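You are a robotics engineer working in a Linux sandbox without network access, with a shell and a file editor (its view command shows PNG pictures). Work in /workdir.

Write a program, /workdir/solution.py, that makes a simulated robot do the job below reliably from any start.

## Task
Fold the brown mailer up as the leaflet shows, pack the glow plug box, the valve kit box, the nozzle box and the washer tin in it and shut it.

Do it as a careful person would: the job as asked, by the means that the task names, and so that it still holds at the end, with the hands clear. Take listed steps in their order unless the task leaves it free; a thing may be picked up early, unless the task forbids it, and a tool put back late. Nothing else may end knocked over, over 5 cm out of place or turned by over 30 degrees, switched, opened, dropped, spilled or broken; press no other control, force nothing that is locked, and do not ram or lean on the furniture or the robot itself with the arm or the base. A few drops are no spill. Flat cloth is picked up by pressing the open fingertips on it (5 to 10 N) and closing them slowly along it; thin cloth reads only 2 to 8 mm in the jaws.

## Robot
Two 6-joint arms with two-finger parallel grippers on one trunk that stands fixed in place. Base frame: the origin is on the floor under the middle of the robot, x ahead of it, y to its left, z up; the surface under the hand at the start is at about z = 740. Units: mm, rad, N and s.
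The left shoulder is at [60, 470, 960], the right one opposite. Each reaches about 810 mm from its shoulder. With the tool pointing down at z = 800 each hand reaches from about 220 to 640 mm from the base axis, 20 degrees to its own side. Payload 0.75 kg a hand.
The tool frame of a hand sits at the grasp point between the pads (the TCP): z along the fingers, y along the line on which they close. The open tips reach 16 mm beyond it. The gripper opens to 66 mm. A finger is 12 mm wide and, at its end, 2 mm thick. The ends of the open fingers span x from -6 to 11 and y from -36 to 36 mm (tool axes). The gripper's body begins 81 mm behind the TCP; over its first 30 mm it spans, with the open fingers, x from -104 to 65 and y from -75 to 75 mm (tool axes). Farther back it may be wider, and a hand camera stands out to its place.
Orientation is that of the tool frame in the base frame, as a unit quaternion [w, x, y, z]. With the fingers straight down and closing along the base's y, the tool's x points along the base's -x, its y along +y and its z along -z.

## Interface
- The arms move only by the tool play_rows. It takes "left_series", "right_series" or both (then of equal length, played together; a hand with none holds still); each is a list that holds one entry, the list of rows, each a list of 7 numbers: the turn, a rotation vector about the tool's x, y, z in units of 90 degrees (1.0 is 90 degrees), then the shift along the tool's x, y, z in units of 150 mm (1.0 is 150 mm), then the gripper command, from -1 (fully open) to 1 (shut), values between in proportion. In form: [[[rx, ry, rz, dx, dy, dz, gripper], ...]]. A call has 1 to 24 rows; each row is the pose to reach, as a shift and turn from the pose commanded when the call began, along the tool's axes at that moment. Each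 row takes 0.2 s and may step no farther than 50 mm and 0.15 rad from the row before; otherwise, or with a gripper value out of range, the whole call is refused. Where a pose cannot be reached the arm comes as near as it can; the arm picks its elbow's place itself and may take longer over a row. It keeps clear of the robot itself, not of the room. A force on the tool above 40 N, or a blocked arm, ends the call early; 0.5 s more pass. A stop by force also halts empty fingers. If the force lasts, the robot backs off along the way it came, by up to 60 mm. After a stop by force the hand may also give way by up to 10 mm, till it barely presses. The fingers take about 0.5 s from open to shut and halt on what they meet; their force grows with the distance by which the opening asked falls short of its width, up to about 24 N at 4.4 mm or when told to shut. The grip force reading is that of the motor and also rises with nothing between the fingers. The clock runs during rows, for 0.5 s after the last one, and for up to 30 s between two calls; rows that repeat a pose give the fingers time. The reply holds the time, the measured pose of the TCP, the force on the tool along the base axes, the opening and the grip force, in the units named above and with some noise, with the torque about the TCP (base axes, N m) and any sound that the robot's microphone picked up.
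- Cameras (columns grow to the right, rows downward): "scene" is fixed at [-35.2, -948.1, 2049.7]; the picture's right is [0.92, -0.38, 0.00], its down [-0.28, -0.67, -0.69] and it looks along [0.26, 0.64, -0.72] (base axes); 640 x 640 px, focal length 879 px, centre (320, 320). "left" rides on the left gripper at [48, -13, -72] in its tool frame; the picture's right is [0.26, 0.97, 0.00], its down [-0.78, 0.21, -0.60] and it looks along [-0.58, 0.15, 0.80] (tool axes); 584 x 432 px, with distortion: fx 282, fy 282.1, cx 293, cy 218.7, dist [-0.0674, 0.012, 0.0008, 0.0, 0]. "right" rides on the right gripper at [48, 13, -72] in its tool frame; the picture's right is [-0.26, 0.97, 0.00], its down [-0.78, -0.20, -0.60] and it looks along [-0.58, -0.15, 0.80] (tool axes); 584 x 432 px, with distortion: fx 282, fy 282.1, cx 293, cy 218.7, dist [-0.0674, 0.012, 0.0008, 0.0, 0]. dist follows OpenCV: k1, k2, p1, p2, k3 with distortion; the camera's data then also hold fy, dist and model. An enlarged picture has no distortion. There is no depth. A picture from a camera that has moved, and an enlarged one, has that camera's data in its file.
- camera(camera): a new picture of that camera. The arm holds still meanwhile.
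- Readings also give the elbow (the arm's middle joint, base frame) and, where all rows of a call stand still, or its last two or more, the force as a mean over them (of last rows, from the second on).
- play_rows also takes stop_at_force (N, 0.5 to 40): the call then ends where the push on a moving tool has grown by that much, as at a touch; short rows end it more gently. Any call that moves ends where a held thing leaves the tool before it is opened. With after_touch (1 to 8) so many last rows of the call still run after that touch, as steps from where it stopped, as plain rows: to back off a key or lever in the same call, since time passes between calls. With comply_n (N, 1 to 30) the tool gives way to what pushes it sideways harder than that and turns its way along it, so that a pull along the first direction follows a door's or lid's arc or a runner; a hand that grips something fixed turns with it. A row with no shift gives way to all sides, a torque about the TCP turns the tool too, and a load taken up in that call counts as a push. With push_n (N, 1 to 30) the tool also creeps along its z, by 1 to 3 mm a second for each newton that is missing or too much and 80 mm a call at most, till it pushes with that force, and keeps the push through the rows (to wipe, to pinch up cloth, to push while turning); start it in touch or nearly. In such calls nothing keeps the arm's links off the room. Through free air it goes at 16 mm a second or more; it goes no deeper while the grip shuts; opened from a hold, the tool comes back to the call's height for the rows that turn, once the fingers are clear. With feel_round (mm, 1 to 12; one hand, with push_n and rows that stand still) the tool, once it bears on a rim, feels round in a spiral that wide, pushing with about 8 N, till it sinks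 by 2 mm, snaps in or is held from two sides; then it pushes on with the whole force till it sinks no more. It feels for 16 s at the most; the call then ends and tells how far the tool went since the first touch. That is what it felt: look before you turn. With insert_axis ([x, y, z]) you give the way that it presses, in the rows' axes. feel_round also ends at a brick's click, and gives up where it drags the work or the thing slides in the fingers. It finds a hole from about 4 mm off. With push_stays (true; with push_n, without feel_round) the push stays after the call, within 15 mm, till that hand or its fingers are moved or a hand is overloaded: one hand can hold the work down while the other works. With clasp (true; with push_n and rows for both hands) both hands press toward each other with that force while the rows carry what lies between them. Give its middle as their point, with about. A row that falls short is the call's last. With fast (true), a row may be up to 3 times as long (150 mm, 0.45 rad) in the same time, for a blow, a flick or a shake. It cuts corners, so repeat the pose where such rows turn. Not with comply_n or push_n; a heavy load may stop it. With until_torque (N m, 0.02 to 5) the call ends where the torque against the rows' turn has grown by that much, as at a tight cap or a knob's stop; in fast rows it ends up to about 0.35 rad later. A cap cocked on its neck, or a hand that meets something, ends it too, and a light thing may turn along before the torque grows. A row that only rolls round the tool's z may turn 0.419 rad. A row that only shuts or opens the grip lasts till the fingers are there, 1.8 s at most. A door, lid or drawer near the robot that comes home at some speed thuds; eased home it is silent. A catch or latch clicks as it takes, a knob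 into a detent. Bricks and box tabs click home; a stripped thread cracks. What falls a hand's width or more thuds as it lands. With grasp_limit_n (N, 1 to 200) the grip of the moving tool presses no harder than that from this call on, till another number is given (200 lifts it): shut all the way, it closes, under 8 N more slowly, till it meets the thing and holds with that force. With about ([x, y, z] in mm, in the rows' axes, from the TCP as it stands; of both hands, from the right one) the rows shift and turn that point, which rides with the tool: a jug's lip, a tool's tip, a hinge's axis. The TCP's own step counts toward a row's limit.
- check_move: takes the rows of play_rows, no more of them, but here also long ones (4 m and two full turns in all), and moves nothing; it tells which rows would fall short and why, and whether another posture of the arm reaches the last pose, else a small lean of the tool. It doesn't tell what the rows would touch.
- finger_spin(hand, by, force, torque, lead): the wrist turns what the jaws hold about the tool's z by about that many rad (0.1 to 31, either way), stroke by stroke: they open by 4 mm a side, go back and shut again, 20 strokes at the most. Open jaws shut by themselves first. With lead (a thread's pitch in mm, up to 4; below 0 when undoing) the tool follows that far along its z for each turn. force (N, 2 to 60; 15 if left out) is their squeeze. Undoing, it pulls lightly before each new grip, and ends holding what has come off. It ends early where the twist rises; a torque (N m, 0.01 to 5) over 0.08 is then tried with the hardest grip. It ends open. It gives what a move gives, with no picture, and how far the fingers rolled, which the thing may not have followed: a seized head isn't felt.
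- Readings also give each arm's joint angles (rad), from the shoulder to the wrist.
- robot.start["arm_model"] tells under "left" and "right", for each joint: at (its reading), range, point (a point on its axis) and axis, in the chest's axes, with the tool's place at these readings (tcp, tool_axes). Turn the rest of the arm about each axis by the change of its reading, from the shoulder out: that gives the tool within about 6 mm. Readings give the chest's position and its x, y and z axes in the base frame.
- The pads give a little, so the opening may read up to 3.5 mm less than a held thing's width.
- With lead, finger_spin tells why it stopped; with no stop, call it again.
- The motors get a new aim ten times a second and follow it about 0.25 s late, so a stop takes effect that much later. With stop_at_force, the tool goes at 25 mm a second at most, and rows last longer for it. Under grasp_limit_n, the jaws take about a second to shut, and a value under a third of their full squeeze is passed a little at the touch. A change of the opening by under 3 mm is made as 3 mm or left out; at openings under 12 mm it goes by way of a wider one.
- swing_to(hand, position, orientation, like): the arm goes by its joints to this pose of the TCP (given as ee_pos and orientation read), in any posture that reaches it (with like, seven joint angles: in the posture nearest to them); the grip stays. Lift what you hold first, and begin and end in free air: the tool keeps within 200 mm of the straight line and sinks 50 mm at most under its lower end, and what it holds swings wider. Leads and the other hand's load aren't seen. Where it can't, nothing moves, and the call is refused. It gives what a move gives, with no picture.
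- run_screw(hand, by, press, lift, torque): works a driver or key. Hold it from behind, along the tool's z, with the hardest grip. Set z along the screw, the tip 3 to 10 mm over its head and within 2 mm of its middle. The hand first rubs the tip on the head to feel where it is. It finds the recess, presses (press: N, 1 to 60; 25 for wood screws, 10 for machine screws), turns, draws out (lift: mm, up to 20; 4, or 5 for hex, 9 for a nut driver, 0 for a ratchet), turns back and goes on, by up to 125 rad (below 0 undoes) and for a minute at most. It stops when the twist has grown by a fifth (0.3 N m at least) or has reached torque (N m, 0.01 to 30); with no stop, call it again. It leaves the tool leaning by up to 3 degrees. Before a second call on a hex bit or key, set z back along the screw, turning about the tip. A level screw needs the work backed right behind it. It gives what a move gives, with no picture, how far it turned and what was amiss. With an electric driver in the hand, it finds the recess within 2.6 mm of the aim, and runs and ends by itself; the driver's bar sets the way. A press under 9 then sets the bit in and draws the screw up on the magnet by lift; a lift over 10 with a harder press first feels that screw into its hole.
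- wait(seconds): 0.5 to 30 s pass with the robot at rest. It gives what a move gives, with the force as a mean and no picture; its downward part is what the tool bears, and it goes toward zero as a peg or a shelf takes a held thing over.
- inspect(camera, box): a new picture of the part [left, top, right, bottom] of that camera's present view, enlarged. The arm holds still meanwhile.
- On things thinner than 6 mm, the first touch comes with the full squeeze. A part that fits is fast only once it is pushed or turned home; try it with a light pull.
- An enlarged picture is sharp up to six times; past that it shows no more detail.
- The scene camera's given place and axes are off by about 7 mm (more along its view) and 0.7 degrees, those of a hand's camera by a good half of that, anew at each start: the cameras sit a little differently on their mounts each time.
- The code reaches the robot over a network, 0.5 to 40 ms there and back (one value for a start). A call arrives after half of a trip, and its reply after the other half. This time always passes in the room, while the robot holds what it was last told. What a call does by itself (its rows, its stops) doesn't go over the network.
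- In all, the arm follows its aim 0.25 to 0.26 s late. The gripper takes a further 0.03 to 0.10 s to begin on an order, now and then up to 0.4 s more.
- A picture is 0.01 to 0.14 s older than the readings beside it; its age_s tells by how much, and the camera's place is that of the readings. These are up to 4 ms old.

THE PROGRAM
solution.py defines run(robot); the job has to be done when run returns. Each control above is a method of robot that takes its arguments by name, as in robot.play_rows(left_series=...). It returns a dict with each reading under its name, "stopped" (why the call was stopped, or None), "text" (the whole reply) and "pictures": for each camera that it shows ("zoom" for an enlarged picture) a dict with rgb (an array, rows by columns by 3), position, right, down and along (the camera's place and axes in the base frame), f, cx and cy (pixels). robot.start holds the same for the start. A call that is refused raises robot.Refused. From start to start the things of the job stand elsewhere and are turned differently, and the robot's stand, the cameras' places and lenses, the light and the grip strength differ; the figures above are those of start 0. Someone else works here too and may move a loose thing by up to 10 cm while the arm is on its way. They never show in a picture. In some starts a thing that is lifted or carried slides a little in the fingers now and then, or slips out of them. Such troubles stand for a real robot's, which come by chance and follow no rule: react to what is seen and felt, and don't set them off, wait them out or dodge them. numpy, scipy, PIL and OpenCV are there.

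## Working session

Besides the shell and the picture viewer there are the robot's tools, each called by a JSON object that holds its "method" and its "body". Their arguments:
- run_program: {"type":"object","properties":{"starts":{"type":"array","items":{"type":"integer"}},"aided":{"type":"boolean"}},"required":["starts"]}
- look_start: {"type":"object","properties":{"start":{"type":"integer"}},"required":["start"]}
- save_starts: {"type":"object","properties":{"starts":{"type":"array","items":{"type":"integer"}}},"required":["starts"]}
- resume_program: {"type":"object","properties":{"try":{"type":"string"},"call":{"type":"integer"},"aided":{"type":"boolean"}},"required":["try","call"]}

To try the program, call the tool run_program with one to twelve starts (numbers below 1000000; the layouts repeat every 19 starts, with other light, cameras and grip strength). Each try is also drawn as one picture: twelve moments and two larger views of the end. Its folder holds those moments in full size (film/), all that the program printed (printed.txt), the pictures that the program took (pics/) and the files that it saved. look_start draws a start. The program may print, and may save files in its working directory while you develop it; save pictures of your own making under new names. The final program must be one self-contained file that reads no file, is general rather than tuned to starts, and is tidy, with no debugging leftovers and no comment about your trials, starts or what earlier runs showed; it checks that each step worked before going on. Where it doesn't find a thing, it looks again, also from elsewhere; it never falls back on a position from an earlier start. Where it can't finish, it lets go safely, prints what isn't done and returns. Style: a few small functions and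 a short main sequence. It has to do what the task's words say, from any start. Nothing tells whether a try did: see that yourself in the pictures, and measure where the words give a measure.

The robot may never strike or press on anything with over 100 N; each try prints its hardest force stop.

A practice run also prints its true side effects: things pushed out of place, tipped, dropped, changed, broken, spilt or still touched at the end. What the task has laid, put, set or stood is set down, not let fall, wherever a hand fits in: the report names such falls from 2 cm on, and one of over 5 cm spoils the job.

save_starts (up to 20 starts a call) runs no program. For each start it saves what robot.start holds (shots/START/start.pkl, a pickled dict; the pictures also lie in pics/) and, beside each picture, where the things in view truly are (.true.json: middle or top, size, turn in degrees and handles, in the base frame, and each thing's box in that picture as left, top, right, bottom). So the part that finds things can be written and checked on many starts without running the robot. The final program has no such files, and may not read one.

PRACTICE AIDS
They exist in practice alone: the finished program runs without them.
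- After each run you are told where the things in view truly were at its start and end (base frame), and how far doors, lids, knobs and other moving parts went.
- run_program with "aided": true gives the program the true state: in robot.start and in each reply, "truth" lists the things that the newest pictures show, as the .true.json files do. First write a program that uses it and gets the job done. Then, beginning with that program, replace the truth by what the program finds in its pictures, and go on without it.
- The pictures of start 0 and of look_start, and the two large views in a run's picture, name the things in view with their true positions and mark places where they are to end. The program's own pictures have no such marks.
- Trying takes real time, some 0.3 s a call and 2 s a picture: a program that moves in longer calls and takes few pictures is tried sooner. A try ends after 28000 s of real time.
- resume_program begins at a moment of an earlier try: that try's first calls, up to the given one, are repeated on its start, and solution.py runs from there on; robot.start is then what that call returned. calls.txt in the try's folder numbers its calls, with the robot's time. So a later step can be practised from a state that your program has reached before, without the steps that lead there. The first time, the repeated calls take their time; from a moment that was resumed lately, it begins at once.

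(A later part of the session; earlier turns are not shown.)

```bash
cd /workdir/dev; cat job.py plan.py
```

```text
def hand(lean=0.0, toward=0.0, spin=0.0):
    """Tool axes: the body leans toward a bearing and, unleaned, the camera's side faces the bearing spin."""
    return turn(Rz(toward) @ vec(0, np.radians(lean), 0)) @ Rz(spin + 180) @ DOWN


class Job(Rig):
    """The robot with what it knows of the mailer, the table and the things still to be packed."""

    real = True

    def __init__(self, robot):
        super().__init__(robot)
        self.mailer, self.bench, self.arm, self.locked, self.costs = None, None, self.left, [], []
        self.things, self.vacated, self.held = [Thing(*row) for row in THINGS], [], None

    def picture(self, arm):
        view = View(self.robot.camera(camera=arm.name)["pictures"][arm.name])
        R = view.R @ arm.mount[1].T
        arm.raw = arm.solve(view.p - R @ arm.mount[0] + arm.offset, R, arm.raw)[0]
        view.p, view.R = arm.eye(arm.q)
        view.hide_fingers(*arm.pose, arm.opening)
        return view

    def station(self, arm, target, R, distance):
        """The tip's place from which the camera has the target a little above the middle of its picture."""
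        return target - R @ (arm.mount[0] + distance * arm.mount[1] @ vec(0, -0.17, 0.985))


class Rehearsal(Job):
    """A copy of the job in which the arms move in thought alone."""

    real = False

    def __init__(self, job, mailer):
        vars(self).update(vars(job), arms=[copy(arm) for arm in job.arms], mailer=mailer.bent({}), locked=list(job.locked), costs=[0],
                          things=[copy(thing) for thing in job.things], vacated=list(job.vacated))
        self.arm, self.left, self.right = self.arms[0], *self.arms

    def play(self, arm, rows, **options):
        arm.aim, arm.gap, arm.load = rows[-1]
        arm.raw, arm.opening, self.heard = arm.aim - arm.zero, max(arm.gap, 2), "click"

    def swing(self, arm, q):
        self.play(arm, [(q, 66, np.zeros(3))])

    def wait(self, seconds):
        pass


def park(job, arm):
    q = arm.solve(REST * (1, arm.side, 1), hand(0, 0, 180))[0]
    if np.abs(q - arm.aim).max() > 0.02:
        if job.bench:
            go(job, arm, q)
        job.swing(arm, q)


def make_room(job, arm):
    park(job, job.right if arm is job.left else job.left)


def find_mailer(job):
    for arm in job.arms:
        park(job, arm)
    for _ in range(3):
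        view = View(job.robot.camera(camera="scene")["pictures"]["scene"])
        rough = search(view, Mailer(None, None), (420, 100), 400, np.arange(-180, 180, 4.0))
        mailer, quality = fit(view, rough, {}, (8, 5, 3, 2), (30, 30, 0.1, 0.012, 0.012, 0.1))
        if quality > 0.2:
            job.mailer = Mailer(mailer.p, Rz(mailer.bearing))
            return
    raise Failed("the flat mailer was not found")


def solve_zeros(arm, sights, first):
    """Fits the joints' zero errors and the mailer's place to the sights."""
    def model(x):
        return Mailer(first.p + vec(*x[6:8], 0) * 50, Rz(x[8] * 10) @ first.R, first.angles)

    def misses(x):
        mailer, out = model(x), [x]
        for raw, p, R in sights:
            p1, R1 = arm.eye(raw + x[:6] * 0.05)
            out += [(p1 + R1 @ p - mailer.at(50, 0)) / 0.8, rotvec(R1 @ R @ mailer.R.T) / 0.004]
        return np.concatenate(out)

    x = least_squares(misses, np.zeros(9), loss="soft_l1", f_scale=2).x
    arm.zero = x[:6] * 0.05
    return model(x), np.abs(misses(x)[9:]).max()


def outlooks(job, arm, count):
    """Joint angles from which the hand's camera sees the blank, as unlike each other as they can be."""
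    found, target = [], job.mailer.at(50, 0)
    for lean, toward, spin, distance in product((0, 20, 38), range(0, 360, 45), range(0, 360, 20), (290, 380)):
        R = hand(lean, toward, spin)
        p = job.station(arm, target, R, distance)
        (q, room), body = arm.solve(p, R), p + BODY @ R.T
        if room > 0.15 and q[4] > 0.3 and p[2] > TABLE + 125 and 230 < body[:, 0].min() and body[:, 0].max() < target[0] + 170:
            found.append((q, distance))
    chosen = []
    while found and len(chosen) < count:
        chosen.append(max(found, key=lambda f: min([np.linalg.norm(f[0] - q) for q in chosen or [arm.q]]) / f[1])[0])
    return sorted(chosen, key=lambda q: q[5])


def calibrate(job, arm):
    """Learns the arm's errors from pictures of the flat blank taken in several postures."""
    sights, views = [], []
    for q in outlooks(job, arm, 7):
        job.swing(arm, q)
        view = job.picture(arm)
        views.append((view, arm.raw))
        rough = search(view, job.mailer, job.mailer.p, 140, job.mailer.bearing + np.arange(-12, 13, 1.5))
        for reaches in ((24, 16, 10, 6, 4, 3, 2), (40, 30, 24, 16, 10, 6, 4, 3, 2)):
            seen, quality = fit(view, rough, {}, reaches, (20, 20, 15, 0.06, 0.06, 0.06))
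            overlay(view, seen, '%03d' % job.robot.n)
            if quality > QMIN[0]:
                sights.append((arm.raw, view.R.T @ (seen.at(50, 0) - view.p), view.R.T @ seen.R))
                if len(sights) > 2:
                    fit_lens(arm, [v.picture for v, _ in views])
                job.mailer, worst = solve_zeros(arm, sights, job.mailer)
                log('cal', round(quality, 2), job.mailer.p, round(job.mailer.bearing, 1), round(worst, 1), arm.zero*1000)
                break
        else: log('miss', round(quality, 2))
    arm.aim = arm.q
    park(job, arm); log('lens', arm.lens[0] - arm.mount[0])
    if arm.lens is arm.mount or len(sights) < 3 or worst > 12:
        raise Failed(f"the {arm.name} hand's camera could not make out the flat mailer")
    for view, raw in views:
        view.p, view.R = arm.eye(raw + arm.zero)
    return [view for view, _ in views]


class Bench:
    """A map of the table round the flat blank: its near edge, how far each spot is from other things, and how high these may be."""

    def __init__(self, views, mailer):
        self.corner, seen, green, wood = mailer.p[:2] - 500, 1e-3, 0, 0
        for view in views:
            uv, middle = view.chart(mailer.p, 500, 4), view.chart(mailer.p, 50, 4)
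            card = np.median(sample(view.rgb, middle)[sample(view.free, middle) > 0.99], 0)
            (r, g, b), free = np.log(sample(view.rgb, uv) / card + 1e-3).transpose(2, 0, 1), sample(view.free, uv) > 0.99
            seen = seen + free
            green = green + (free & (np.abs(g - r - 0.45) < 0.2) & (np.abs(b - g) < 0.15) & (g > -1.2))
            wood = wood + (free & (np.abs(g - r) < 0.12) & (np.abs(b - g) < 0.13) & (np.abs(g + 0.3) < 0.45))
        blank, green = np.zeros(seen.shape, "u1"), ndimage.binary_opening(green / seen > 0.5)
        for _, _, _, outline in PANELS.values():
            cv2.fillConvexPoly(blank, np.round([(mailer.at(*p)[:2] - self.corner)[::-1] / 4 for p in outline]).astype("i4"), 1)
        near = ndimage.distance_transform_edt(1 - blank)
        bare = largest(ndimage.binary_fill_holes(ndimage.binary_closing(green | (blank > 0), iterations=3)))
        spots = np.argwhere(bare & green) * 4 + self.corner
        self.inward = min((Rz(a)[:2, 0] for a in np.arange(-40, 40, 0.5)), key=lambda n: np.ptp(np.percentile(spots @ n, [0.3, 4])))
        self.edge = np.percentile(spots @ self.inward, 0.3)
        depth = self.support(np.indices(bare.shape).transpose(1, 2, 0) * 4 + self.corner)
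        things = ndimage.binary_opening(~bare & (depth > 8), iterations=2)
        self.clear = 4 * (ndimage.distance_transform_edt(~things) - ndimage.distance_transform_edt(things))
        self.board = largest(ndimage.binary_opening(things & (wood / seen > 0.5) & (near < 40) & (depth < 300), iterations=2))
        self.height = np.where(ndimage.distance_transform_edt(~self.board) < 25, np.clip(-1.5 * self.clear, 12, 34), np.clip(25 - 1.3 * self.clear, 42, 110))

    def support(self, P):
        """How far in from the table's near edge points lie."""
        return P[..., :2] @ self.inward - self.edge

    def read(self, grid, P):
        i = np.round((P[..., :2] - self.corner) / 4).astype(int).clip(0, len(grid) - 1)
        return grid[i[..., 0], i[..., 1]]

    def level(self, p):
        """Notes that nothing higher than the board lies round a place."""
        near = np.linalg.norm(np.indices(self.height.shape).transpose(1, 2, 0) * 4 + self.corner - p[:2], axis=2) < 110
        self.height[near] = 12

    def aside(self, P):
        """How far points lie from the things on the table and the robot's stand."""
        z = P[..., 2] - TABLE
        return np.minimum(np.maximum(P[..., 0] - 190, np.minimum(z - 120, P[..., 0] - 110)), np.maximum(self.read(self.clear, P), z - self.read(self.height, P)))

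    def headroom(self, P):
        return np.minimum(P[..., 2] - TABLE, self.aside(P))


def get_ready(job):
    """Finds the blank, learns both arms' errors and maps the table."""
    find_mailer(job)
    views, place = calibrate(job, job.right), job.mailer.p
    more = calibrate(job, job.left)
    if np.linalg.norm(job.mailer.p - place) > 55:
        raise Failed("the two hands do not see the mailer in the same place")
    job.right.offset = job.mailer.p - place; log('offset', job.right.offset)
    for view in views:
        view.p = view.p + job.right.offset
    job.bench = Bench(views + more, job.mailer)


def dots(outline, step=8):
    """Points spread over a panel and along its outline."""
    grid = product(*[np.arange(a + step / 2, b, step) for a, b in zip(outline.min(0), outline.max(0))])
    rim = [p for a, b in zip(outline, np.roll(outline, -1, 0)) for p in np.linspace(a, b, int(np.linalg.norm(b - a) / step) + 1, endpoint=False)]
    return np.array([(*p, 1.5) for p in rim + [p for p in grid if cv2.pointPolygonTest(outline.astype("f4"), p, True) > 3]])


DOTS = [dots(panel[3]) for panel in PANELS.values()]
BLOCKS = np.array([[(-22, 17), (-75, 75), (-115, -88)], [(17, 61), (-25, 25), (-108, -87)],
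                   [(-40, 25), (-30, 30), (-265, -113)], [(-115, -40), (-24, 24), (-153, -112)]], "f4")
BODY = np.array([p for block in BLOCKS for p in product(*[np.linspace(a, b, int((b - a) / 60) + 2) for a, b in block])])
HANDS = np.array([hand(lean, toward, spin) for lean in (0, 14, 28, 40, 50, 62, 75) for toward in range(0, 360 if lean else 1, 20 if lean > 20 else 45)
                  for spin in range(0, 360, 15)])
UPRIGHT = [(lean / 60, lean, toward) for lean in (0, 12, 24) for toward in range(0, 360, 30)]


def jaws(gap):
    """The corners of the fingers."""
    return np.array([(x, s * (y + gap / 2), z) for z, xs, ys in ((0, (-5, 5), (0, 2.4)), (-62, (-28, 20), (5, 27))) for x in xs for y in ys for s in (1, -1)])


def placed(points, p, R):
    return np.asarray(p)[..., None, :] + points @ np.swapaxes(R, -1, -2)


def cloud(mailer, names):
    """Points on those parts of the named panels that stand above the table."""
    P = np.vstack([D @ R.T + t for name, D, R, t in zip(NAMES, DOTS, *mailer.frames()) if name in names] + [UP * 9999])
    return P[P[:, 2] > TABLE + 8]


def seen_from(p, R, P):
    """The x, y and z of points in the tool's axes, for one pose or for many."""
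    return [R[..., k].astype("f4") @ P.T.astype("f4") - (R[..., k] * p).sum(-1, keepdims=True).astype("f4") for k in range(3)]


def off_body(p, R, P):
    """How near the points come to the hand's body."""
    x, y, z = seen_from(p, R, P)
    return np.min([np.maximum(np.maximum(abs(x - m[0]) - h[0], abs(y - m[1]) - h[1]), abs(z - m[2]) - h[2]).min(-1)
                   for m, h in zip(BLOCKS.mean(2), np.ptp(BLOCKS, axis=2) / 2)], 0)


def off_fingers(p, R, gap, P):
    """How near the points come to the fingers."""
    far = np.linalg.norm(P - np.reshape(p, (-1, 3)).mean(0), axis=1) - np.ptp(np.reshape(p, (-1, 3)), axis=0).max()
    x, y, z = seen_from(p, R, P[far <= max(110, far.min())])
    f = (z / -62).clip(0, 1)
    return np.maximum(np.maximum(abs(x + 4 * f) - 5 - 19 * f, abs(abs(y) - gap / 2 - 1.2 - 14.8 * f) - 1.2 - 9.8 * f), abs(z + 44) - 44).min(-1)


def crowding(job, arm, p, R, gap, mailer, touched=(), berth=5, shared=True):
    """A cost for each pose that grows as the hand nears the room's things, the other hand and panels it is not to touch."""
    other, wide = job.right if arm is job.left else job.left, min(3.2 * berth, max(15, berth))
    rival = placed(np.vstack([BODY, jaws(other.opening)]), *other.pose) + 9999 * (not shared)
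    clear = [(job.bench.headroom(placed(BODY, p, R)).min(-1) - 4) / 18,
             job.bench.headroom(placed(jaws(gap), p, R)).min(-1) / berth + 1.2 * (berth < 6),
             np.minimum(off_body(p, R, rival), off_fingers(p, R, gap, rival)) / 25 - 0.5,
             off_body(p, R, cloud(mailer, NAMES)[::2]) / wide - 0.15,
             off_fingers(p, R, gap, cloud(mailer, set(NAMES) - set(touched))) / berth - 0.3]
    CLEAR[:] = clear
    return 4 * (1 - np.min(clear, 0).clip(-1, 1)) ** 2


def strain(q, room):
    """A cost that grows as the arm nears the limits of its joints or a straight wrist."""
    bend = q[..., 4]
    return np.max([0.2 * (bend < 0), 1 - room / 0.5, 1 - abs(bend) / 0.7, 99 * ((room < 0.08) | (abs(bend) < 0.2))], 0)


def choose(job, arm, build, options, touched=()):
    """The option that suits the arm best, with the joint angles it begins at. Each option begins with its own cost."""
    best = (6, None, None)
    for (own, *option), bend in product(sorted(options), (1, -1)):
        if own >= best[0]:
            break
        ways, mailers = build(*option)
        solved = [arm.solve(p, R, np.full(6, bend)) for p, R, *_ in ways]
        cost = own + max(strain(*s) for s in solved) + 9 * (np.abs(np.diff([q for q, _ in solved], axis=0)) > 1.3).any()
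        if cost < best[0] and (cost := cost + max(crowding(job, arm, *w[:3], m, touched) for w, m in zip(ways, mailers))) < best[0]:
            best = (cost, option, solved[0][0])
    log('choose', round(best[0], 2), best[1])
    if best[0] > 4: explain(job, arm, build, ([best[1]] if best[1] else []) + [o[1:] for o in sorted(options)[:2]], touched)
    if best[1] is None:
        raise Failed(f"the {arm.name} hand has no way to get there")
    job.costs.append(best[0])
    return best[1:]


def thread(job, arm, stages, touched=()):
    """Picks one of HANDS for each stage (positions, own costs, opening, mailer), so that the arm passes easily through them all."""
    total, before, picks = np.zeros(1), None, []
    for p, own, gap, mailer in stages:
        q, room = map(np.concatenate, zip(*[arm.solve(p, HANDS, np.full(6, bend)) for bend in (1, -1)]))
        cost = np.tile(own, 2) + strain(q, room)
        index = np.flatnonzero(cost < cost.min() + 6)
        q, cost, index = q[index], cost[index], index % len(HANDS)
        once, again = np.unique(index, return_inverse=True)
        cost += crowding(job, arm, p[once], HANDS[once], gap, mailer, touched)[again]
        step = np.zeros((len(q), 1)) if before is None else cdist(q, before, "sqeuclidean") + 9 * (np.outer(q[:, 4], before[:, 4]) < 0)
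        step = total + 1.5 * step + 4 * step ** 2
        picks.append((index, step.argmin(1), q, cost))
        total, before = cost + step.min(1), q
    k, chosen = total.argmin(), []
    for index, back, q, cost in picks[::-1]:
        chosen.insert(0, (HANDS[index[k]], q[k], cost[k]))
        k = back[k]
    log('thread', round(total.min(), 2), [(round(float(c[2]), 1), *leaning(job, c[0])) for c in chosen])
    return total.min() / len(stages), [c[0] for c in chosen], chosen[0][1]


def go(job, arm, q, laden=False):
    """Takes the hand to joint angles above the work, by the lowest clear way."""
    def leg(a, b, step):
        n = int(max(np.abs(b - a)[:5] @ vec(500, 500, 400, 200, 240), np.abs(b - a).sum() * 200) / step) + 1
        return [a + (b - a) * k / n for k in range(1, n + 1)]

    def path(lift, step):
        a, b = np.clip([arm.aim - lift, q - lift], *(arm.limits + (0.08, -0.08)).T + arm.zero)
        return leg(arm.aim, a, step / 2) + leg(a, b, step) + leg(b, q, step / 2)

    def crowded(lift):
        p, R = map(np.array, zip(*[arm.chain(a)[:2] for a in path(lift, 40)]))
        return crowding(job, arm, p, R, 66, job.mailer, (), 25 + 10 * laden).sum() + lift[1] * (1 + 9 * laden)

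    if not job.real:
        return job.swing(arm, q)
    mark(job, str(job.robot.n), True)
    lift = min((vec(0, a, -a * b, 0, 0, 0) for a, b in ((0, 0), (0.12, 0), (0.25, 0), (0.4, 0), (0.3, 0.5), (0.55, 0.5))), key=crowded)
    log('go', lift[1:3], round(crowded(lift), 1), len(path(lift, 70)))
    rows = [(a, arm.gap if k < 2 or laden else 66, np.zeros(3)) for k, a in enumerate(path(lift, 70 - 30 * laden) + [q] * 2)]
    job.play(arm, rows, fast=True)
```

```bash
cd /workdir/dev; cat fold.py sides.py
```

```text
def loose(job):
    angles = job.mailer.angles
    return [name for name in NAMES if angles["back" if name == "lid" else name] > 3 and name not in job.locked]


def refit(job, view, mailer, names=()):
    m, _ = fit(view, mailer.levelled(), dict.fromkeys([*names, *loose(job)], 6), (20, 12, 7, 4, 3, 2), (5, 5, 2, 0.008, 0.008, 0.02))
    index, matched = view.matched
    weight = 1 + 3 * np.isin(RIM_PANEL[index], [NAMES.index(name) for name in names]) * visible(view, m, index)[1] if len(index) else index
    quality = weight @ matched / max(weight.sum(), 30)
    log('look', round(quality, 2), view.matched[1].sum(), job.mailer.R.T @ (m.p - job.mailer.p), round(m.bearing - job.mailer.bearing, 1))
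    overlay(view, m, '%03d' % job.robot.n)
    return m, quality


def look(job, arm):
    """Sets the mailer's place right by what the hand sees from where it is. Tells whether the mailer may still be there."""
    view = job.picture(arm)
    mailer, quality = refit(job, view, job.mailer)
    if quality > 0.45:
        job.mailer = mailer
    return quality > 0.25 or len(view.matched[0]) < 60 or FAKE(job)


def arrive(job, arm, q, laden=False):
    go(job, arm, q, laden)
    if job.real and not look(job, arm):
        raise Failed("the mailer is not where it was")


def vantage(job, arm, names, tried):
    """Takes the hand to a new place from which its camera sees the mailer well, and the named panels best."""
    def worth(k):
        view.p, view.R = arm.eye(q[k])
        seen, clear = visible(view, job.mailer, among)
        uv = view.project(P)
        n = (view.project(P + cross(out, normal)) - uv)[:, ::-1] * (1, -1)
        J = ((view.project(nudged) - uv) * n).sum(2) * seen * (0.3 + clear) / (np.linalg.norm(n, axis=1) + 1e-6)
        doubt = np.diag(np.linalg.inv(J @ J.T / 16 + np.eye(len(J))))[:3 + len(names)]
        return -np.log(doubt + 0.015).sum() - cost[k]

    view, among = View(job.robot.start["pictures"][arm.name], arm.eye(arm.q)), slice(None, None, 3)
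    view.hide_fingers(*arm.pose, 66)
    (P, out, normal), angles = (a[among] for a in job.mailer.rim(view.p)), job.mailer.angles
    nudged = np.array([job.mailer.bent({name: angles.get(name, 0) + 4}).rim(view.p)[0][among] for name in dict.fromkeys(["dx", "dy", "turn", *names, *loose(job)])])
    target = np.mean([P.mean(0)] + [job.mailer.frame(name)[0] for name in names], 0)
    p = job.station(arm, target, HANDS, 320)
    q, room = arm.solve(p, HANDS, arm.aim)
    cost = strain(q, room) + np.linalg.norm(q - arm.aim, axis=1) / 6 + crowding(job, arm, p, HANDS, 66, job.mailer, (), 30)
    cost += 3 * (0.8 + HANDS[:, 2] @ arm.mount[1][:, 2]).clip(0)
    cost += sum((2 - np.linalg.norm(p + HANDS @ arm.mount[0] - eye, axis=1) / 90).clip(0, 1) * 3 for eye in tried)
    usable = np.flatnonzero(cost < cost.min() + 1)
    go(job, arm, q[max(usable[::len(usable) // 60 + 1], key=worth)])


def study(job, views, names):
    """The mailer as the last of some pictures shows it, and how well it fits; the named creases may be far from what was thought."""
    mailer, quality = refit(job, views[-1], job.mailer, names)
    if quality < 0.75:
        rough = overlap(views, job.mailer.levelled(), {"dx": 40, "dy": 40, "turn": 12, **dict.fromkeys(names, 35 / max(1, len(names)) ** 0.3)})
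        return max((mailer, quality), refit(job, views[-1], rough, names), key=lambda found: found[1])
    return mailer, quality


def survey(job, *names):
    """Finds the mailer's place anew from good viewpoints, and measures the named creases."""
    if not job.real:
        return
    views, unclear = [], names
    for k in range(5):
        vantage(job, job.arm, unclear, [view.p for view in views])
        views.append(job.picture(job.arm))
        mailer, quality = study(job, views[-2:], unclear)
        for name in unclear: log('gauge', name, round(mailer.angles[name]), round(mailer.doubts[name], 1), T(job, name)[name])
        if quality > 0.6 - 0.04 * k:
            job.mailer, unclear = mailer, [name for name in unclear if mailer.doubts[name] > 2 + 1.4 * k]
            if not unclear:
                return
    raise Failed("the mailer could not be made out")


def lever(job, name, spots):
    """With one fingertip pressed down behind the crease and the other at the panel's edge, the hand rolls and raises the panel."""
    def pose(place, roll, gap=66, up=0, press=0, squeeze=0, out=0):
        (spot, spin, pitch), (p, R) = place, job.mailer.bent({name: 0}).frame(name)
        axes = Ry(-roll) @ Rx(pitch) @ Rz(spin) @ DOWN
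        tip = vec(out - back, spot, 1.5 + up + abs(pitch) / 12) + gap / 2 * np.sign(axes[0, 1]) * axes[:, 1] * (1, -1, 1)
        return p + R @ (tip + fix), R @ axes, gap - squeeze, -press * UP

    def build(most, *place):
        return ([pose(place, 0, up=60)] + [pose(place, roll, gap, 4 * (roll < 0)) for roll in (-7, most / 2, most)],
                [job.mailer.bent({name: start + most * k / 2}) for k in (0, 0, 1, 2)])

    arm, start, fix = job.arm, job.mailer.angles[name], np.zeros(3)
    span = width(name) * np.cos(np.radians(start)) + start / 40
    back = min(12, 66 - span)
    gap = back + span
    unbacked = {spot: 3 * (job.bench.support(pose((spot, 90, 0), 0, out=45)[0]) < 15) for spot in spots}
    options = [((50 - most + abs(skew) + abs(pitch) / 2) / 10 + unbacked[spot], most, spot, spin + skew, pitch)
               for most, spot, spin, skew, pitch in product((50, 44, 38), spots, (90, -90), (0, -10, 10), (0, -8, 8, -16, 16))]
    (most, *place), like = choose(job, arm, build, options, [name])
    out = width(name) + back - 60 - start / 8
    arrive(job, arm, arm.solve(*pose(place, -2, up=25 + start, out=out)[:2], like)[0])
    job.move(arm, pose(place, 3, up=10, out=out))
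    job.move(arm, *[pose(place, roll, 66, 0, press, out=out) for roll, press in ((3, 0), (3, 12), (-1.2, 24))], step=4)
    job.move(arm, pose(place, -1.2, 60, 0, 24, 10, out), step=2, rest=1, grasp_limit_n=9); dbg(job, 'shut')
    (p, R), (crease, axes), found = arm.pose, job.mailer.bent({name: 0}).frame(name), arm.opening
    fix[0] = (p - crease) @ axes[:, 0] + abs(R[:, 1] @ axes[:, 0]) * (found / 2 - gap) + back; log('edge', found, round(fix[0], 1))
    job.move(arm, pose(place, -2.6, found, 0, 13, out=gap - found), pose(place, -7, found, 4.5, 13, out=gap - found),
             *[pose(place, -7, gap, 5, 13)] * 3, pose(place, -2.6, gap, 0, 13), pose(place, -2.4, gap, 0, 27), step=4); dbg(job, 'set')
    job.move(arm, pose(place, -2.4, gap, 0, 27, 6), pose(place, -2, gap, 0, 27, 6)); dbg(job, 'shut')
    job.move(arm, *[pose(place, roll, gap, 0, 27, 6 + back * (roll / 90) ** 2) for roll in (0, *np.linspace(4, most, 9), most)],
             pose(place, most - 5, gap, 0, 22, 6), pose(place, most - 10, press=15), pose(place, most / 2, press=6), step=10); dbg(job, 'peak')
    job.move(arm, pose(place, most / 4), pose(place, 0, up=8, out=3), pose(place, 0, up=62, out=6), grasp_limit_n=200)
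    return min(start + 18, 36)


def bear(job, arm, spot, gap, force, stances, touched=(), states=({},), ahead=()):
    """Presses both fingertips on a spot of the mailer and slides it through some states. Stances are (cost, lean, its bearing)."""
    def pose(state, lean, toward, spin, up=0, press=0):
        m = job.mailer.bent(state)
        return m.at(*spot) + (up + 5 * np.sin(np.radians(lean))) * UP, m.R @ hand(lean, toward, toward + spin), gap, -press * UP

    def build(*stance):
        return [pose(s, *stance, up) for s, up in ends], [job.mailer.bent(s) for s, _ in ends]

    ends = [(states[0], 70), (states[0], 0), *[(s, 0) for s in ahead], *[(s, up) for s in states[1:][-1:] for up in (0, 70)]]
    stance, like = choose(job, arm, build, [(*stance, spin) for stance in stances for spin in (0, 180)], touched)
    arrive(job, arm, like)
    job.move(arm, pose({}, *stance, 55), pose({}, *stance, 6), step=20)
    job.move(arm, pose({}, *stance), pose({}, *stance, 0, force), step=4, rest=2)
    if states[1:]:
        job.move(arm, *[pose(s, *stance, 0, force) for s in states], step=10, rest=1)
        job.mailer = job.mailer.bent(states[-1])


def let_go(job, arm):
    p, R = arm.chain(arm.aim)[:2]
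    job.move(arm, (p, R, None, np.zeros(3)), (p + 3 * UP,), (p + 10 * UP,), (p + 90 * UP,))


def withdraw(job, arm, distance):
    """Draws the hand back along its fingers, or as nearly so as the arm can."""
    p, R = arm.chain(arm.aim)[:2]
    for way in (-R[:, 2], (UP - R[:, 2]) / 1.7, UP):
        with suppress(Failed):
            return job.move(arm, (p - 15 * R[:, 2],), (p + distance * way,))


def steps(course, size):
    """Crease angles along a course, which gives a list of angles for each crease, at most size degrees apart."""
    keys = np.array(list(course.values()), float).T
    rows = [keys[:1]] + [np.linspace(a, b, int(np.abs(b - a).max() / size) + 2)[1:] for a, b in zip(keys, keys[1:])]
    return [dict(zip(course, row)) for row in np.vstack(rows)]


def twist(job, name, grips, course, touched=()):
    """Grips a panel by its faces and takes the creases along a course. Grips are (cost, u, v, slant in the panel's plane)."""
    def pose(angles, u, v, slant, flip, gap=0, out=0):
        p, R = first.bent(angles).frame(name)
        axes = R @ Rz(slant) @ Ry(-90) @ Rz(90 * flip)
        return p + R @ vec(u, v, 0) - out * axes[:, 2], axes, gap

    def astride(out, u, v, *rest):
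        R, (p, axes) = pose(states[0], u, v, *rest)[1], first.frame(name)
        spread = (width(name) - u) * axes[:, 0] @ R[:, 1]
        p, gap = p + axes @ vec(u, v, 0) + R @ vec(0, spread / 2, out * (u - width(name) - 25)), abs(spread) + 26
        return p + max(0, TABLE + 1 - placed(jaws(gap), p, R)[:, 2].min()) * UP, R, gap

    def build(*grip):
        return [astride(1.3, *grip), astride(0, *grip)] + [pose(s, *grip) for s in states], [first.bent(s) for s in [{}, {}] + states]

    arm, first, states = job.arm, job.mailer, steps(course, 28)
    grip, like = choose(job, arm, build, [(*g, flip) for g in grips for flip in (1, -1)], [name, *touched])
    arrive(job, arm, like)
    first = job.mailer
    job.move(arm, astride(1, *grip), astride(0, *grip), step=12)
    job.move(arm, pose(states[0], *grip, 16), step=5, rest=1)
    job.move(arm, pose(states[0], *grip), rest=3, grasp_limit_n=200); log('gripped', arm.opening)
    fine = steps({k: v[:-1] for k, v in course.items()}, 6)
    for k in range(0, len(fine), 8):
        if arm.opening < 0.8:
            raise Failed(f"the {name} panel is not in the grip")
        job.move(arm, *[pose(s, *grip) for s in fine[k:k + 8]], step=10)
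        job.mailer = first.bent(fine[k:k + 4][-1])
    job.move(arm, (), rest=5)
    job.move(arm, *[pose(s, *grip) for s in steps({k: v[-2:] for k, v in course.items()}, 9)], pose(states[-1], *grip, 30), rest=2)
    job.mailer = first.bent(states[-1])
    withdraw(job, arm, 100 - grip[0])


def against(mailer, name, u, v, R):
    """Where the shut fingers touch a panel's outer face u from its crease, or else its far edge, and how steeply they meet that edge."""
    (p, axes), far = mailer.frame(name), width(name)
    x, y, z = np.moveaxis(axes.T @ R, -1, 0)
    ahead = cross(vec(0, 1, 0), z) / (np.hypot(z[..., :1], z[..., 2:]) + 1e-6)
    half = lambda way, k: abs((x * way).sum(-1, keepdims=True)) * (5 + 0.3 * k) + abs((y * way).sum(-1, keepdims=True)) * (2.4 + 0.4 * k)
    tip, flank = (half(ahead, k) * ahead - k * z for k in (0, far - u))
    steep = np.arctan2((flank - tip)[..., 2:], (flank - tip)[..., :1]).clip(0)
    local = np.where(steep > 0, vec(far, 0, 0) - flank * (1, 0, 1), (u - tip) * (1, 0, 0) - half(UP, 0) * UP)
    return p + (local + vec(0, v, -1.5)) @ axes.T, steep[..., 0]


def sweep(job, name, spots, course, release, touched=(), dwell=3):
    """Pushes a panel's outer face along a course with the shut fingers, and eases it back to the share release of the way.

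    Spots are (cost, u, v); like the creases' angles, u and v may be lists of values along the way."""
    def state(f, spot):
        now = lambda values: np.interp(f, np.linspace(0, 1, np.size(values)), np.ravel(values))
        return job.mailer.bent({k: now(v) for k, v in course.items()}), name, *map(now, spot)

    def stage(m, *spot, out=0):
        p, steep = against(m, *spot, HANDS)
        return p - out * HANDS[..., 2], steep + 8 * (steep - 1.25).clip(0) + (0.5 - off_fingers(p, HANDS, 0, cloud(m, [name, *touched]))).clip(0) / 2, min(out, 66), m

    def route(own, *spot):
        cost, hands, like = thread(job, arm, [stage(*state(0, spot), out=70)] + [stage(*state(f, spot)) for f in keys], [name, *touched])
        return own + cost, spot, Slerp(keys, Rotation.from_matrix(hands[1:])), like

    def pose(f, off=0, out=0):
        R, (m, *rest) = hands(f).as_matrix(), state(f, spot)
        return against(m, *rest, R)[0] - off * m.frame(name)[1][:, 2] * (1, 1, 0) - out * R[:, 2], R, 0, -m.angles.get("press", 0) * UP

    arm, span = job.arm, sum(np.abs(np.diff(v)).sum() for v in course.values())
    keys, fine = (np.linspace(0, 1, int(span / size) + 2) for size in (16, 6))
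    cost, spot, hands, like = min((route(*s) for s in spots), key=lambda r: r[0])
    job.costs.append(cost)
    if cost > 4:
        raise Failed(f"the {arm.name} hand has no way to fold the {name}")
    arrive(job, arm, like)
    job.move(arm, (None, None, 0), (), (), pose(0, 4, 20), pose(0, 4), step=14)
    for part in np.array_split(fine, PARTS[0]):
        job.move(arm, *map(pose, part), step=15); dbg(job, 'sweep')
        if 'parts' in DEBUG: show(job, ''); cam(job)
    job.wait(dwell); dbg(job, 'peak')
    job.move(arm, *map(pose, fine[fine > release][::-2]), pose(release, 4), step=20)
    withdraw(job, arm, 70)


def roll_over(job, side):
    """One finger bends the inner wall over the ears while the other backs the outer wall, till the two walls are pinched together."""
    def state(row):
        return job.mailer.bent(dict(zip(names, row)))

    def pose(row, v, pitch, flip, out=0):
        (p, R), (foot, wall) = state(row).frame(names[2]), state(row).frame(names[0])
        axes = job.mailer.R @ Rz(90 if side == "L" else -90) @ Ry(row[4]) @ Rx(pitch)
        across = axes[:, 0]
        tip = p + R @ vec(row[3], v, -1.5 + 2.4 * min(0, R[:, 2] @ across))
        gap = min(66, ((tip - foot) @ wall[:, 2] + 1.5) / max(0.01, -wall[:, 2] @ across) + row[5])
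        return tip + across * gap / 2 + out * axes[:, 2], axes @ Rz(90 * flip) @ DOWN, gap

    def build(*option):
        return [pose(course[0], *option, 50)] + [pose(row, *option) for row in course], [job.mailer, *map(state, course)]

    arm, names = job.arm, [part + side for part in ("outer", "top", "inner")]
    outer, top, inner = (job.mailer.angles[name] for name in names)
    course = np.array([(outer - 6, top, inner, 36, 50, 12), (outer + 5, 62, 40, 36, 50, 9), (outer + 15, 62, 40, 36, 42, 0), (89, 62, 40, 38, 22, 0),
                       (90, 80, 52, 38, 4, 0), (90, 88, 62, 36, -4, 0), (90, 82, 84, 32, -4, 0)])
    option, like = choose(job, arm, build, [(abs(v) / 60 + abs(pitch) / 40, v, pitch, flip) for v, pitch, flip in
                                            product(range(-30, 31, 15), range(-30, 31, 6), (1, -1))], names + ["front ear" + side, "back ear" + side])
    arrive(job, arm, like)
    job.move(arm, pose(course[0], *option), step=15)
    fine = np.vstack([np.linspace(a, b, 5)[1:] for a, b in zip(course, course[1:])])
    for part in np.array_split(fine, PARTS[0]):
        job.move(arm, *[pose(row, *option) for row in part], step=10)
        if 'parts' in DEBUG: show(job, '')
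    job.heard = ""
    for first in (6, 10, 3, 8, 12):
        clicked, rolls = "click" in job.heard, ((first, 18, 0), (first, 0, 0), (0, 0, 22), (-8, 0, 24), (-15, 0, 24))
        job.move(arm, (None, None, 18, 0 * UP), *[(*pose((90, 80, 100, 33, roll, 0), *option)[:2], gap, -force * UP) for roll, gap, force in rolls], step=6, rest=1); tab(job, 'stroke')
        if clicked:
            break
    job.move(arm, (None, None, 0, 0 * UP))
    job.move(arm, (None, None, 40), rest=2); tab(job, 'free')
    job.move(arm, (*pose(course[-1], *option, 80)[:2], 66))


def until(job, name, least, action, *arguments):
    """Repeats an action, which tells the angle it should leave, till the camera shows a crease bent far enough."""
    for k in range(5):
        if job.mailer.angles[name] >= least - 1.5 * k:
            return
        job.mailer.angles[name] = action(job, name, *arguments)
        survey(job, name)
    raise Failed(f"the {name} panel does not stay folded")


def hold(job, side):
    """The right hand keeps the mailer from sliding, by a side that is finished or still flat."""
    s = 1 if side == "L" else -1
    if job.held != side:
        stand_back(job)
        if "outer" + side in job.locked:
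            stances = [(abs(lean - 62) / 15 + abs(skew) / 15, lean, 90 * s + skew) for lean in (62, 55, 48) for skew in (0, -8, 8)]
            bear(job, job.right, (-14, 82 * s, 61), 48, 22, stances, job.locked)
        else:
            stances = [(abs(lean - 42) / 50 + abs(skew) / 100, lean, 90 * s + skew) for lean in (52, 42, 30, 15) for skew in range(-45, 46, 15)]
            bear(job, job.right, (0, 187 * s, 3), 66, 27, stances, ahead=[{"back": angle} for angle in (80, 105, 130)])
        job.held = side


def heave(job, name):
    """Raises the back wall, and the lid with it, by its ear."""
    if job.mailer.angles[name] < 8:
        until(job, "back earL", 31, lever, (7,))
    hold(job, "R")
    grips, ways = [(abs(slant + 37) / 30, 18, -3, slant) for slant in range(-55, -19, 6)], []
    for peak, first, middle, last in ((95, 60, 50, 30), (95, 60, 40, 15), (95, 48, 36, 15), (87, 68, 58, 44)):
        ear = first, (2 * first + middle) / 3, middle, (middle + last) / 2, last, last
        way = "back earL", grips, {name: (job.mailer.angles[name], 25, 50, 70, peak, 46), "back earL": ear}, [name, "wingL"]
        ways.append((rehearse(job, job.mailer, twist, *way), way))
        if ways[-1][0] < 2:
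            break
    twist(job, *min(ways, key=lambda w: w[0])[1])
    return 45


def fold_wall(job, name):
    start = job.mailer.angles[name]
    if name == "back":
        sweep(job, "lid", [(v / 100 - 0.2, (30, 30, 22, -10), (v, 20)) for v in (20, 70)], {name: (start - 11, 152)}, 0.15, ["wingL", "back", "flap"], 25)
    else:
        sweep(job, name, [(0, 44, 68), (0.3, 44, 45)], {name: (start * 0.9, 150)}, 0.35 * (start < 60), dwell=12)
    return 84


def lift_front(job):
    until(job, "front", 32, lever, (-40, 40))


def raise_front(job):
    hold(job, "R")
    until(job, "front", 82, fold_wall)


def lift_back(job):
    until(job, "back", 38, heave)


def raise_back(job):
    until(job, "innerL", 29, lever, (0, -4, 4))
    hold(job, "R")
    until(job, "back", 81, fold_wall)


def fold_ear(job, name, v):
    sweep(job, name, [(0, (41, 38), v)], {name: (job.mailer.angles[name] - 14, 160)}, 0.5 * (job.mailer.angles[name] < 20))
    return 88


def fold_side(job, side):
    s, names, ears = 1 if side == "L" else -1, [part + side for part in ("outer", "top", "inner")], ["back ear" + side, "front ear" + side]
    course = lambda *rows: dict(zip(names, zip(*rows)))
    grips = lambda u, best: [(abs(slant - best) / 50 + abs(v - best) / 100, u, s * v, s * slant) for slant in range(-16, 41, 8) for v in (8, 20, 32)]
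    hold(job, "R" if side == "L" else "L")
    if job.mailer.angles[names[0]] < 25:
        until(job, names[2], 29 if job.locked else 17, lever, (0, -4, 4))
        for ear, v in zip(ears, (16, -16)):
            until(job, ear, 80, fold_ear, s * v)
        twist(job, names[2], grips(37, 8), course((2, 6, 62), (45, 6, 50), (92, 3, 28), (46, 2, 36)))
    if job.mailer.angles[names[1]] < 25:
        twist(job, names[2], grips(-11, 32), course((62, 0, 3), (42, 60, 0), (34, 94, 0), (64, 58, 0), (48, 48, 10)), names + ears + ["front", "back"])
        job.mailer.angles.update(zip(names, (45, 44, 21)))
    if not job.locked:
        sweep(job, "front", [(0, 44, 50), (0, 44, -40)], {"front": (68, 100)}, 0, ears, 1)
        sweep(job, "flap", [(0, 20, 20)], {"back": (70, 98)}, 0.2, ["lid"], 1)
        job.mailer.angles.update(front=84, back=84)
    roll_over(job, side)
    if "click" not in job.heard:
        job.mailer.angles.update(zip(names, (55, 48, 52)))
        raise Failed("the side wall's tabs did not click home")
    job.locked += names + ears + ["front", "back"] * bool(job.locked)
    job.mailer.angles.update(dict.fromkeys(job.locked, 90))
```

```bash
cd /workdir/dev; cat items.py pack.py lid.py
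```

```text
class Thing:
    """A thing to pack: its size and hue, where it enters the box and ends (x, y), its turn there and the hand's roll."""

    def __init__(self, name, size, hue, entry, end, turned, roll):
        self.name, self.size, self.hue, self.round = name, vec(*size), hue, size[0] == size[1]
        self.entry, self.end, self.turned, self.roll, self.spins = entry, end, turned, roll, range(0, 360, 20 if self.round else 180)
        self.p, self.bearing, self.checked = None, 0.0, False

    def rim(self, bearing):
        """Points round its outline, from its middle."""
        ring = WAYS if self.round else vec((1, 1), (1, -1), (-1, 1), (-1, -1))
        return ring * self.size[:2] / 2 @ Rz(bearing)[:2, :2].T


WAYS = np.array([Rz(a)[:2, 0] for a in range(0, 360, 10)])
PITCHES = range(-48, 49, 12)
THINGS = (("glow plug box", (104, 22, 20), (195, 255), (12, 0), (12, 0), 90, -24),
          ("washer tin", (43, 43, 18), (-25, 16), (-22, -4), (4, -4), 0, 0),
          ("nozzle box", (58, 26, 20), (36, 72), (-13, -52), (-3, -49), 0, -10),
          ("valve kit box", (62, 36, 18), (85, 175), (-13, 48), (-4, 45), 0, 10))


def match(thing, hull, eye):
    """Lays a thing's silhouette on an outline in the plane of its top: the miss, its middle and its bearing."""
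    rims = np.array([thing.rim(bearing) for bearing in range(0, 180, 180 if thing.round else 2)])
    middles, reach = np.tile(hull.mean(0), (len(rims), 1)), (hull @ WAYS.T).max(0)
    for _ in range(3):
        top = rims + middles[:, None]
        foot = eye[:2] + (top - eye[:2]) * eye[2] / (eye[2] + thing.size[2])
        miss = reach - (np.hstack([top, foot]) @ WAYS.T).max(1)
        middles = middles + 2 * miss @ WAYS / len(WAYS)
    miss = miss.std(1) + np.abs(miss.mean(1) + 1) / 3
    return miss.min(), *middles[miss.argmin()], 2.0 * miss.argmin()


def spot(view, thing, near, half, floor=BOARD):
    """Finds a thing by its colour and outline round a place, on the board or else lower down, and notes where it is."""
    uv, found = view.chart(near, half, 1, floor + thing.size[2]), [(2.5,)]
    hue, colour, light = cv2.cvtColor(sample(view.rgb - 8, uv), cv2.COLOR_RGB2HSV).transpose(2, 0, 1)
    fitting = ((hue - thing.hue[0]) % 360 < np.ptp(thing.hue)) & (light > 25) & (sample(view.free, uv) > 0.5)
    glare = (colour < 0.13) & (light > 200)
    for least, more in product(np.arange(0.13, 0.75, 0.08), (False, glare)):
        mask = cv2.morphologyEx((fitting & (colour > least) | more).astype("u1"), cv2.MORPH_CLOSE, np.ones((7, 7)))
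        for contour in cv2.findContours(mask, cv2.RETR_LIST, cv2.CHAIN_APPROX_SIMPLE)[0]:
            hull = cv2.convexHull(contour)
            if cv2.contourArea(contour, True) < 0 and 0.55 < cv2.contourArea(hull) / thing.size[:2].prod() < 2.8:
                found.append(match(thing, hull[:, 0, ::-1] + vec(*near[:2]) - half, view.p - (floor + thing.size[2]) * UP))
    miss, *place = min(found); LAST[:] = sorted(round(float(f[0]), 1) for f in found)[:3]
    if place:
        thing.p, thing.bearing = vec(*place[:2], floor + thing.size[2] / 2), place[2]
        around = sample(view.red, view.project(thing.p + np.c_[WAYS * (thing.size[:2] / 2 + 14), WAYS[:, 0] * 0] @ Rz(thing.bearing).T))
        if floor == BOARD and (around < 0).mean() > 0.6:
            return spot(view, thing, thing.p, 110, TABLE)
    return bool(place)


def hover(job, target, side):
    """Takes the camera that gets there best over a place, a little to one side, and gives its picture."""
    def best(arm):
        p = job.station(arm, target, HANDS, 260)
        q, room = arm.solve(p, HANDS)
        aside = np.linalg.norm((p + HANDS @ arm.mount[0] - target - side)[:, :2], axis=1)
        cost = strain(q, room) + aside / 50 + np.linalg.norm(q - arm.aim, axis=1) / 6 + crowding(job, arm, p, HANDS, 66, job.mailer, (), 30, False)
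        return cost.min(), arm, q[cost.argmin()]

    _, arm, q = min(map(best, job.arms), key=lambda found: found[0]); log('hover', arm.name, round(_, 1))
    make_room(job, arm)
    go(job, arm, q)
    return job.picture(arm)


def find(job, thing):
    """Looks for a thing where it was last seen, then all over the table."""
    places = [vec(430, y, BOARD) for y in (-110, -280, 60)] + [job.mailer.p]
    for k, place in enumerate([thing.p] * (thing.p is not None) + places * 2):
        view = hover(job, place, Rz(140 * k) @ vec(-80, 0, 0))
        seen = [other for other in job.things if spot(view, other, place, 250)]; log('find', *['%s %s %d' % (t.name[:4], t.p, t.bearing) for t in seen])
        if thing in seen:
            return
    raise Failed(f"the {thing.name} was not found")


def inside(job, thing):
    rim = (np.c_[thing.rim(thing.bearing), 0 * thing.rim(0)[:, 0]] + thing.p - job.mailer.p) @ job.mailer.R
    return (np.abs(rim[:, :2]) < (58, 86)).all()


def ease(job, arm, poses, gap, raised):
    """The cost of the easiest of some poses (own cost, position, axes, option) that are reached from straight above, and its option."""
    own, p, R = (np.array([pose[k] for pose in poses]) for k in range(3))
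    cost = own + np.max([strain(*arm.solve(p + up * UP, R)) for up in (0, 85)], 0)
    cost += crowding(job, arm, p + raised * UP, R, gap, job.mailer, (), 2, False)
    return cost.min(), poses[cost.argmin()][3]


def clearings(job):
    """Level, free places that both hands reach: on the bare table, or where a packed thing stood."""
    P = np.array(list(product(range(280, 440, 20), range(-80, 121, 20), [TABLE])))
    P = [*P[np.minimum(job.bench.read(job.bench.clear, P), job.bench.support(P)) > 55], *job.vacated]
    taken = np.vstack([cloud(job.mailer, NAMES)] + [thing.p for thing in job.things if thing.p is not None])
    return [p for p in P if np.linalg.norm((taken - p)[:, :2], axis=1).min() > 85]


def setting(job, thing, pitch, spin, place, up, at):
    """The hand's pose that holds a thing over a place or, without one, over a spot in the box."""
    A = job.mailer.R @ Rz(thing.turned) @ Rx(thing.roll) if place is None else np.eye(3)
    p, R = job.mailer.at(*at, 3) if place is None else place, A @ Rz(spin) @ Ry(pitch) @ DOWN
    return p + np.abs(A[2]) @ thing.size / 2 * UP + up * A[:, 2] + 3 * R[:, 2], R


def transfer(job, thing):
    """Sets a thing in the box or, where no hand reaches both, on a clearing between the hands. Tells whether it is in the box."""
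    def pick(pitch, spin, roll, up=0):
        R = Rz(thing.bearing + spin) @ Rx(roll) @ Ry(pitch) @ DOWN
        return thing.p + (3 - abs(roll) / 5) * R[:, 2] + up * UP, R

    def put(pitch, spin, place, up=0, at=thing.entry):
        return setting(job, thing, pitch, spin, place, up, at)

    def detour(place):
        far = lambda p: np.linalg.norm((p - job.left.points[1])[:2])
        return 0 if place is None else 3 + max(0, far(place) - 540) / 25 + 9 * (far(place) > far(thing.p) - 20)

    def plan(arm, pitch, places):
        spins = thing.spins
        a, grip = ease(job, arm, [(abs(r) / 15, *pick(pitch, s, r), (pitch, s, r)) for s in spins for r in (0, -11, 11, -22, 22)], wide, 20)
        b, goal = ease(job, arm, [(detour(p), *put(pitch, s, p, 0, thing.end), (pitch, s, p)) for p in places for s in (spins if p is None else range(0, 360, 20))],
                       thing.size[1] + 5, 20 * (places[0] is not None))
        return a + b + abs(pitch) / 40, arm, grip, goal

    def holds():
        return abs(arm.opening - thing.size[1] + 1) < 6 or not job.real

    wide, others = min(66, thing.size[1] + 24), clearings(job)
    cost, arm, grip, goal = min((plan(arm, pitch, places) for arm in job.arms for pitch in PITCHES
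                                 for places in ([None], others) if places), key=lambda found: found[0])
    log('transfer', thing.name, round(cost, 1), arm.name, grip, goal)
    if cost > 12:
        raise Failed(f"the {thing.name} is out of reach")
    job.costs.append((cost - detour(goal[2])) / 2)
    make_room(job, arm)
    (p, R), before, bearing = pick(*grip), thing.p, thing.bearing
    go(job, arm, arm.solve(p + R @ vec(20, 0, -45) + 25 * UP, R)[0])
    if job.real and not (spot(job.picture(arm), thing, before, 110) or thing.checked):
        log('nospot', LAST); find(job, thing)
        thing.checked = np.linalg.norm(thing.p - before) < 8
        return False
    thing.checked = False
    thing.bearing = bearing + (thing.bearing - bearing + 90) % 180 - 90; log('close', LAST[:1], thing.p - before, thing.bearing - bearing)
    if np.linalg.norm(thing.p - before) > 25 or abs(thing.bearing - bearing) > 15:
        return False
    job.move(arm, (*pick(*grip, 30), wide), pick(*grip, 12), pick(*grip), step=20, rest=1)
    job.move(arm, (None, None, 0), rest=8, grasp_limit_n=9); show(job, 'grip', arm)
    arm.taken_from = pick(*grip)
    job.move(arm, pick(*grip, 10), pick(*grip, 85))
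    if holds():
        (arrive if goal[2] is None else go)(job, arm, arm.solve(*put(*goal, 80))[0], True)
    if holds():
        job.move(arm, put(*goal, 70), put(*goal, 20), put(*goal, 8), put(*goal, 2), put(*goal, 2, thing.end), put(*goal, -1, thing.end), step=15, rest=1); show(job, 'put', arm)
        kept, arm.taken_from = holds(), None
        job.move(arm, (None, None, thing.size[1] + 5), rest=2)
        job.move(arm, put(*goal, 25, thing.end), put(*goal, 85), step=15)
    if arm.taken_from or not kept:
        arm.taken_from = None; log('lost')
        return find(job, thing)
    job.vacated.append(thing.p - thing.size[2] / 2 * UP)
    thing.p, thing.bearing = put(*goal, 3, thing.end)[0], goal[1] * (not thing.round)
    return goal[2] is None


def put_back(job, arm):
    """Sets what the hand holds down where it was taken from."""
    (p, R), arm.taken_from = arm.taken_from, None
    job.move(arm, (arm.pose[0] + 80 * UP, None, 0))
    go(job, arm, arm.solve(p + 80 * UP, R)[0], True)
    job.move(arm, (p + 10 * UP,), (p + UP,), step=15, rest=1)
    job.move(arm, (None, None, 66), rest=2)
    job.move(arm, (p + 80 * UP,))


def stow(job, thing):
    for _ in range(7):
        job.bench.level(thing.p)
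        if inside(job, thing) or transfer(job, thing):
            return job.things.remove(thing)
    raise Failed(f"the {thing.name} could not be put in the box")


def find_things(job):
    stand_back(job)
    for thing in job.things:
        if thing.p is None and job.real:
            find(job, thing)


def pack(job):
    for thing in job.things[:]:
        stow(job, thing)
    if not job.real:
        shut(job)


def pinch(job, name, spot, course, slants, grip, touched=()):
    """Bends a crease between the fingertips, which follow a spot on the panel and one on its parent, given by (u, v, the way back from the crease).

    A row of the course holds the lid's angle, the crease's angle, the jaws' slack, the hand's least tilt against the parent and its push."""
    def state(row):
        return job.mailer.bent({"lid": row[0], name: row[1]})

    def pose(row, pitch, lag, flip, out=0):
        (crease, bent), flat = state(row).frame(name), state((row[0], 0)).frame(name)[1]
        tip = bent @ vec(*spot[:2], -1.5)
        x, _, z = tip @ flat + vec(spot[2], 0, 1.5)
        tilt = max(np.radians(row[3] + lag), np.arctan2(z, x))
        axes, gap = flat @ Ry(-np.degrees(tilt)) @ Rx(pitch), min(66, (z / np.sin(tilt) if tilt > 0.3 else np.hypot(x, z)) + row[2])
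        return crease + tip - axes @ vec(gap / 2, 0, out + abs(pitch) / 12), axes @ Rz(90 * flip), gap, -row[4] * UP

    def build(*option):
        return [pose(course[0], *option, 50)] + [pose(row, *option) for row in course], [job.mailer, *map(state, course)]

    option, like = choose(job, job.arm, build, [(abs(pitch) / 50 + lag / 50, pitch, lag, flip) for pitch, lag in slants for flip in (1, -1)], ["lid", name, *touched])
    arrive(job, job.arm, like)
    job.move(job.arm, pose(course[0], *option), step=15, grasp_limit_n=grip)
    for part in np.array_split(np.vstack([np.linspace(a, b, 5)[1:] for a, b in zip(course, course[1:])]), PARTS[1]):
        job.move(job.arm, *[pose(row, *option) for row in part], step=8); dbg(job, 'pinch')


def fold_wing(job, name):
    s, lid = 1 if name[-1] == "L" else -1, job.mailer.angles["lid"]
    if job.mailer.angles[name] < 55:
        grips = [(abs(slant - 45) / 30, 33, 3 * s, -slant * s) for slant in range(15, 76, 10)]
        twist(job, name, grips, {name: (job.mailer.angles[name], 126, 66)}, ["lid"])
    course = [(job.mailer.angles[name] - 6, 8), (95, 4), (130, 0), (168, 0), *[(168, 0)] * 3, (130, 3), (96, 12)]
    pinch(job, name, (32, 6 * s, 32), [(lid, angle, slack, 55, 0) for angle, slack in course], product(range(-60, 61, 15), (0, 17, 33)), 200)
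    withdraw(job, job.arm, 70)
    return 96


def fold_flap(job, name):
    grips = [(abs(slant) / 40 + abs(v) / 60, 30, v, slant) for slant in range(-30, 31, 15) for v in (0, -20, 20)]
    twist(job, name, grips, {name: (job.mailer.angles[name], 16, 71, 36), "lid": (job.mailer.angles["lid"], 9, 9, 1)}, ["lid"])
    return 35


def wing(job, side):
    if job.mailer.angles["wing" + side] < 88:
        hold(job, "R" if side == "L" else "L")
        until(job, "wing" + side, 90, fold_wing)


def tuck(job):
    """Pinches the ridge between lid and flap, which steers the flap in behind the front wall; then the rear finger presses the lid home."""
    lid, flap = job.mailer.angles["lid"], job.mailer.angles["flap"]
    bent = min(lid + 10, 42)
    course = [(lid - 2, flap - 8, 10, 70, 0), (bent - 2, max(flap, 65), 6, 70, 0), (bent, 100, 3, 68, 3), (bent + 2, 135, -2, 68, 5), (45, 135, -3, 68, 5), (58, 135, -3, 64, 5),
              (70, 125, -3, 55, 5), (75, 75, 0, 0, 3), (82, 40, 0, 0, 3), (90, 0, 0, 0, 3), *[(91, -6, 0, -5, 14)] * 3]
    pinch(job, "flap", (33, 0, 34), course, product(range(-30, 31, 10), [0]), 8, ["front"])
    let_go(job, job.arm)
    job.mailer.angles.update(flap=90, lid=88)
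    survey(job, "lid")


def press_lid(job, name):
    bear(job, job.arm, (-36, 0, 60), 20, 15, UPRIGHT, NAMES)
    let_go(job, job.arm)
    return 90


def shut(job):
    make_room(job, job.arm)
    if job.mailer.angles["lid"] < 64:
        until(job, "flap", 27, fold_flap)
        tuck(job)
    if job.mailer.angles["lid"] < 64:
        job.mailer.angles["flap"] = 60
        raise Failed("the flap did not go in behind the front wall")
    until(job, "lid", 87, press_lid)
```

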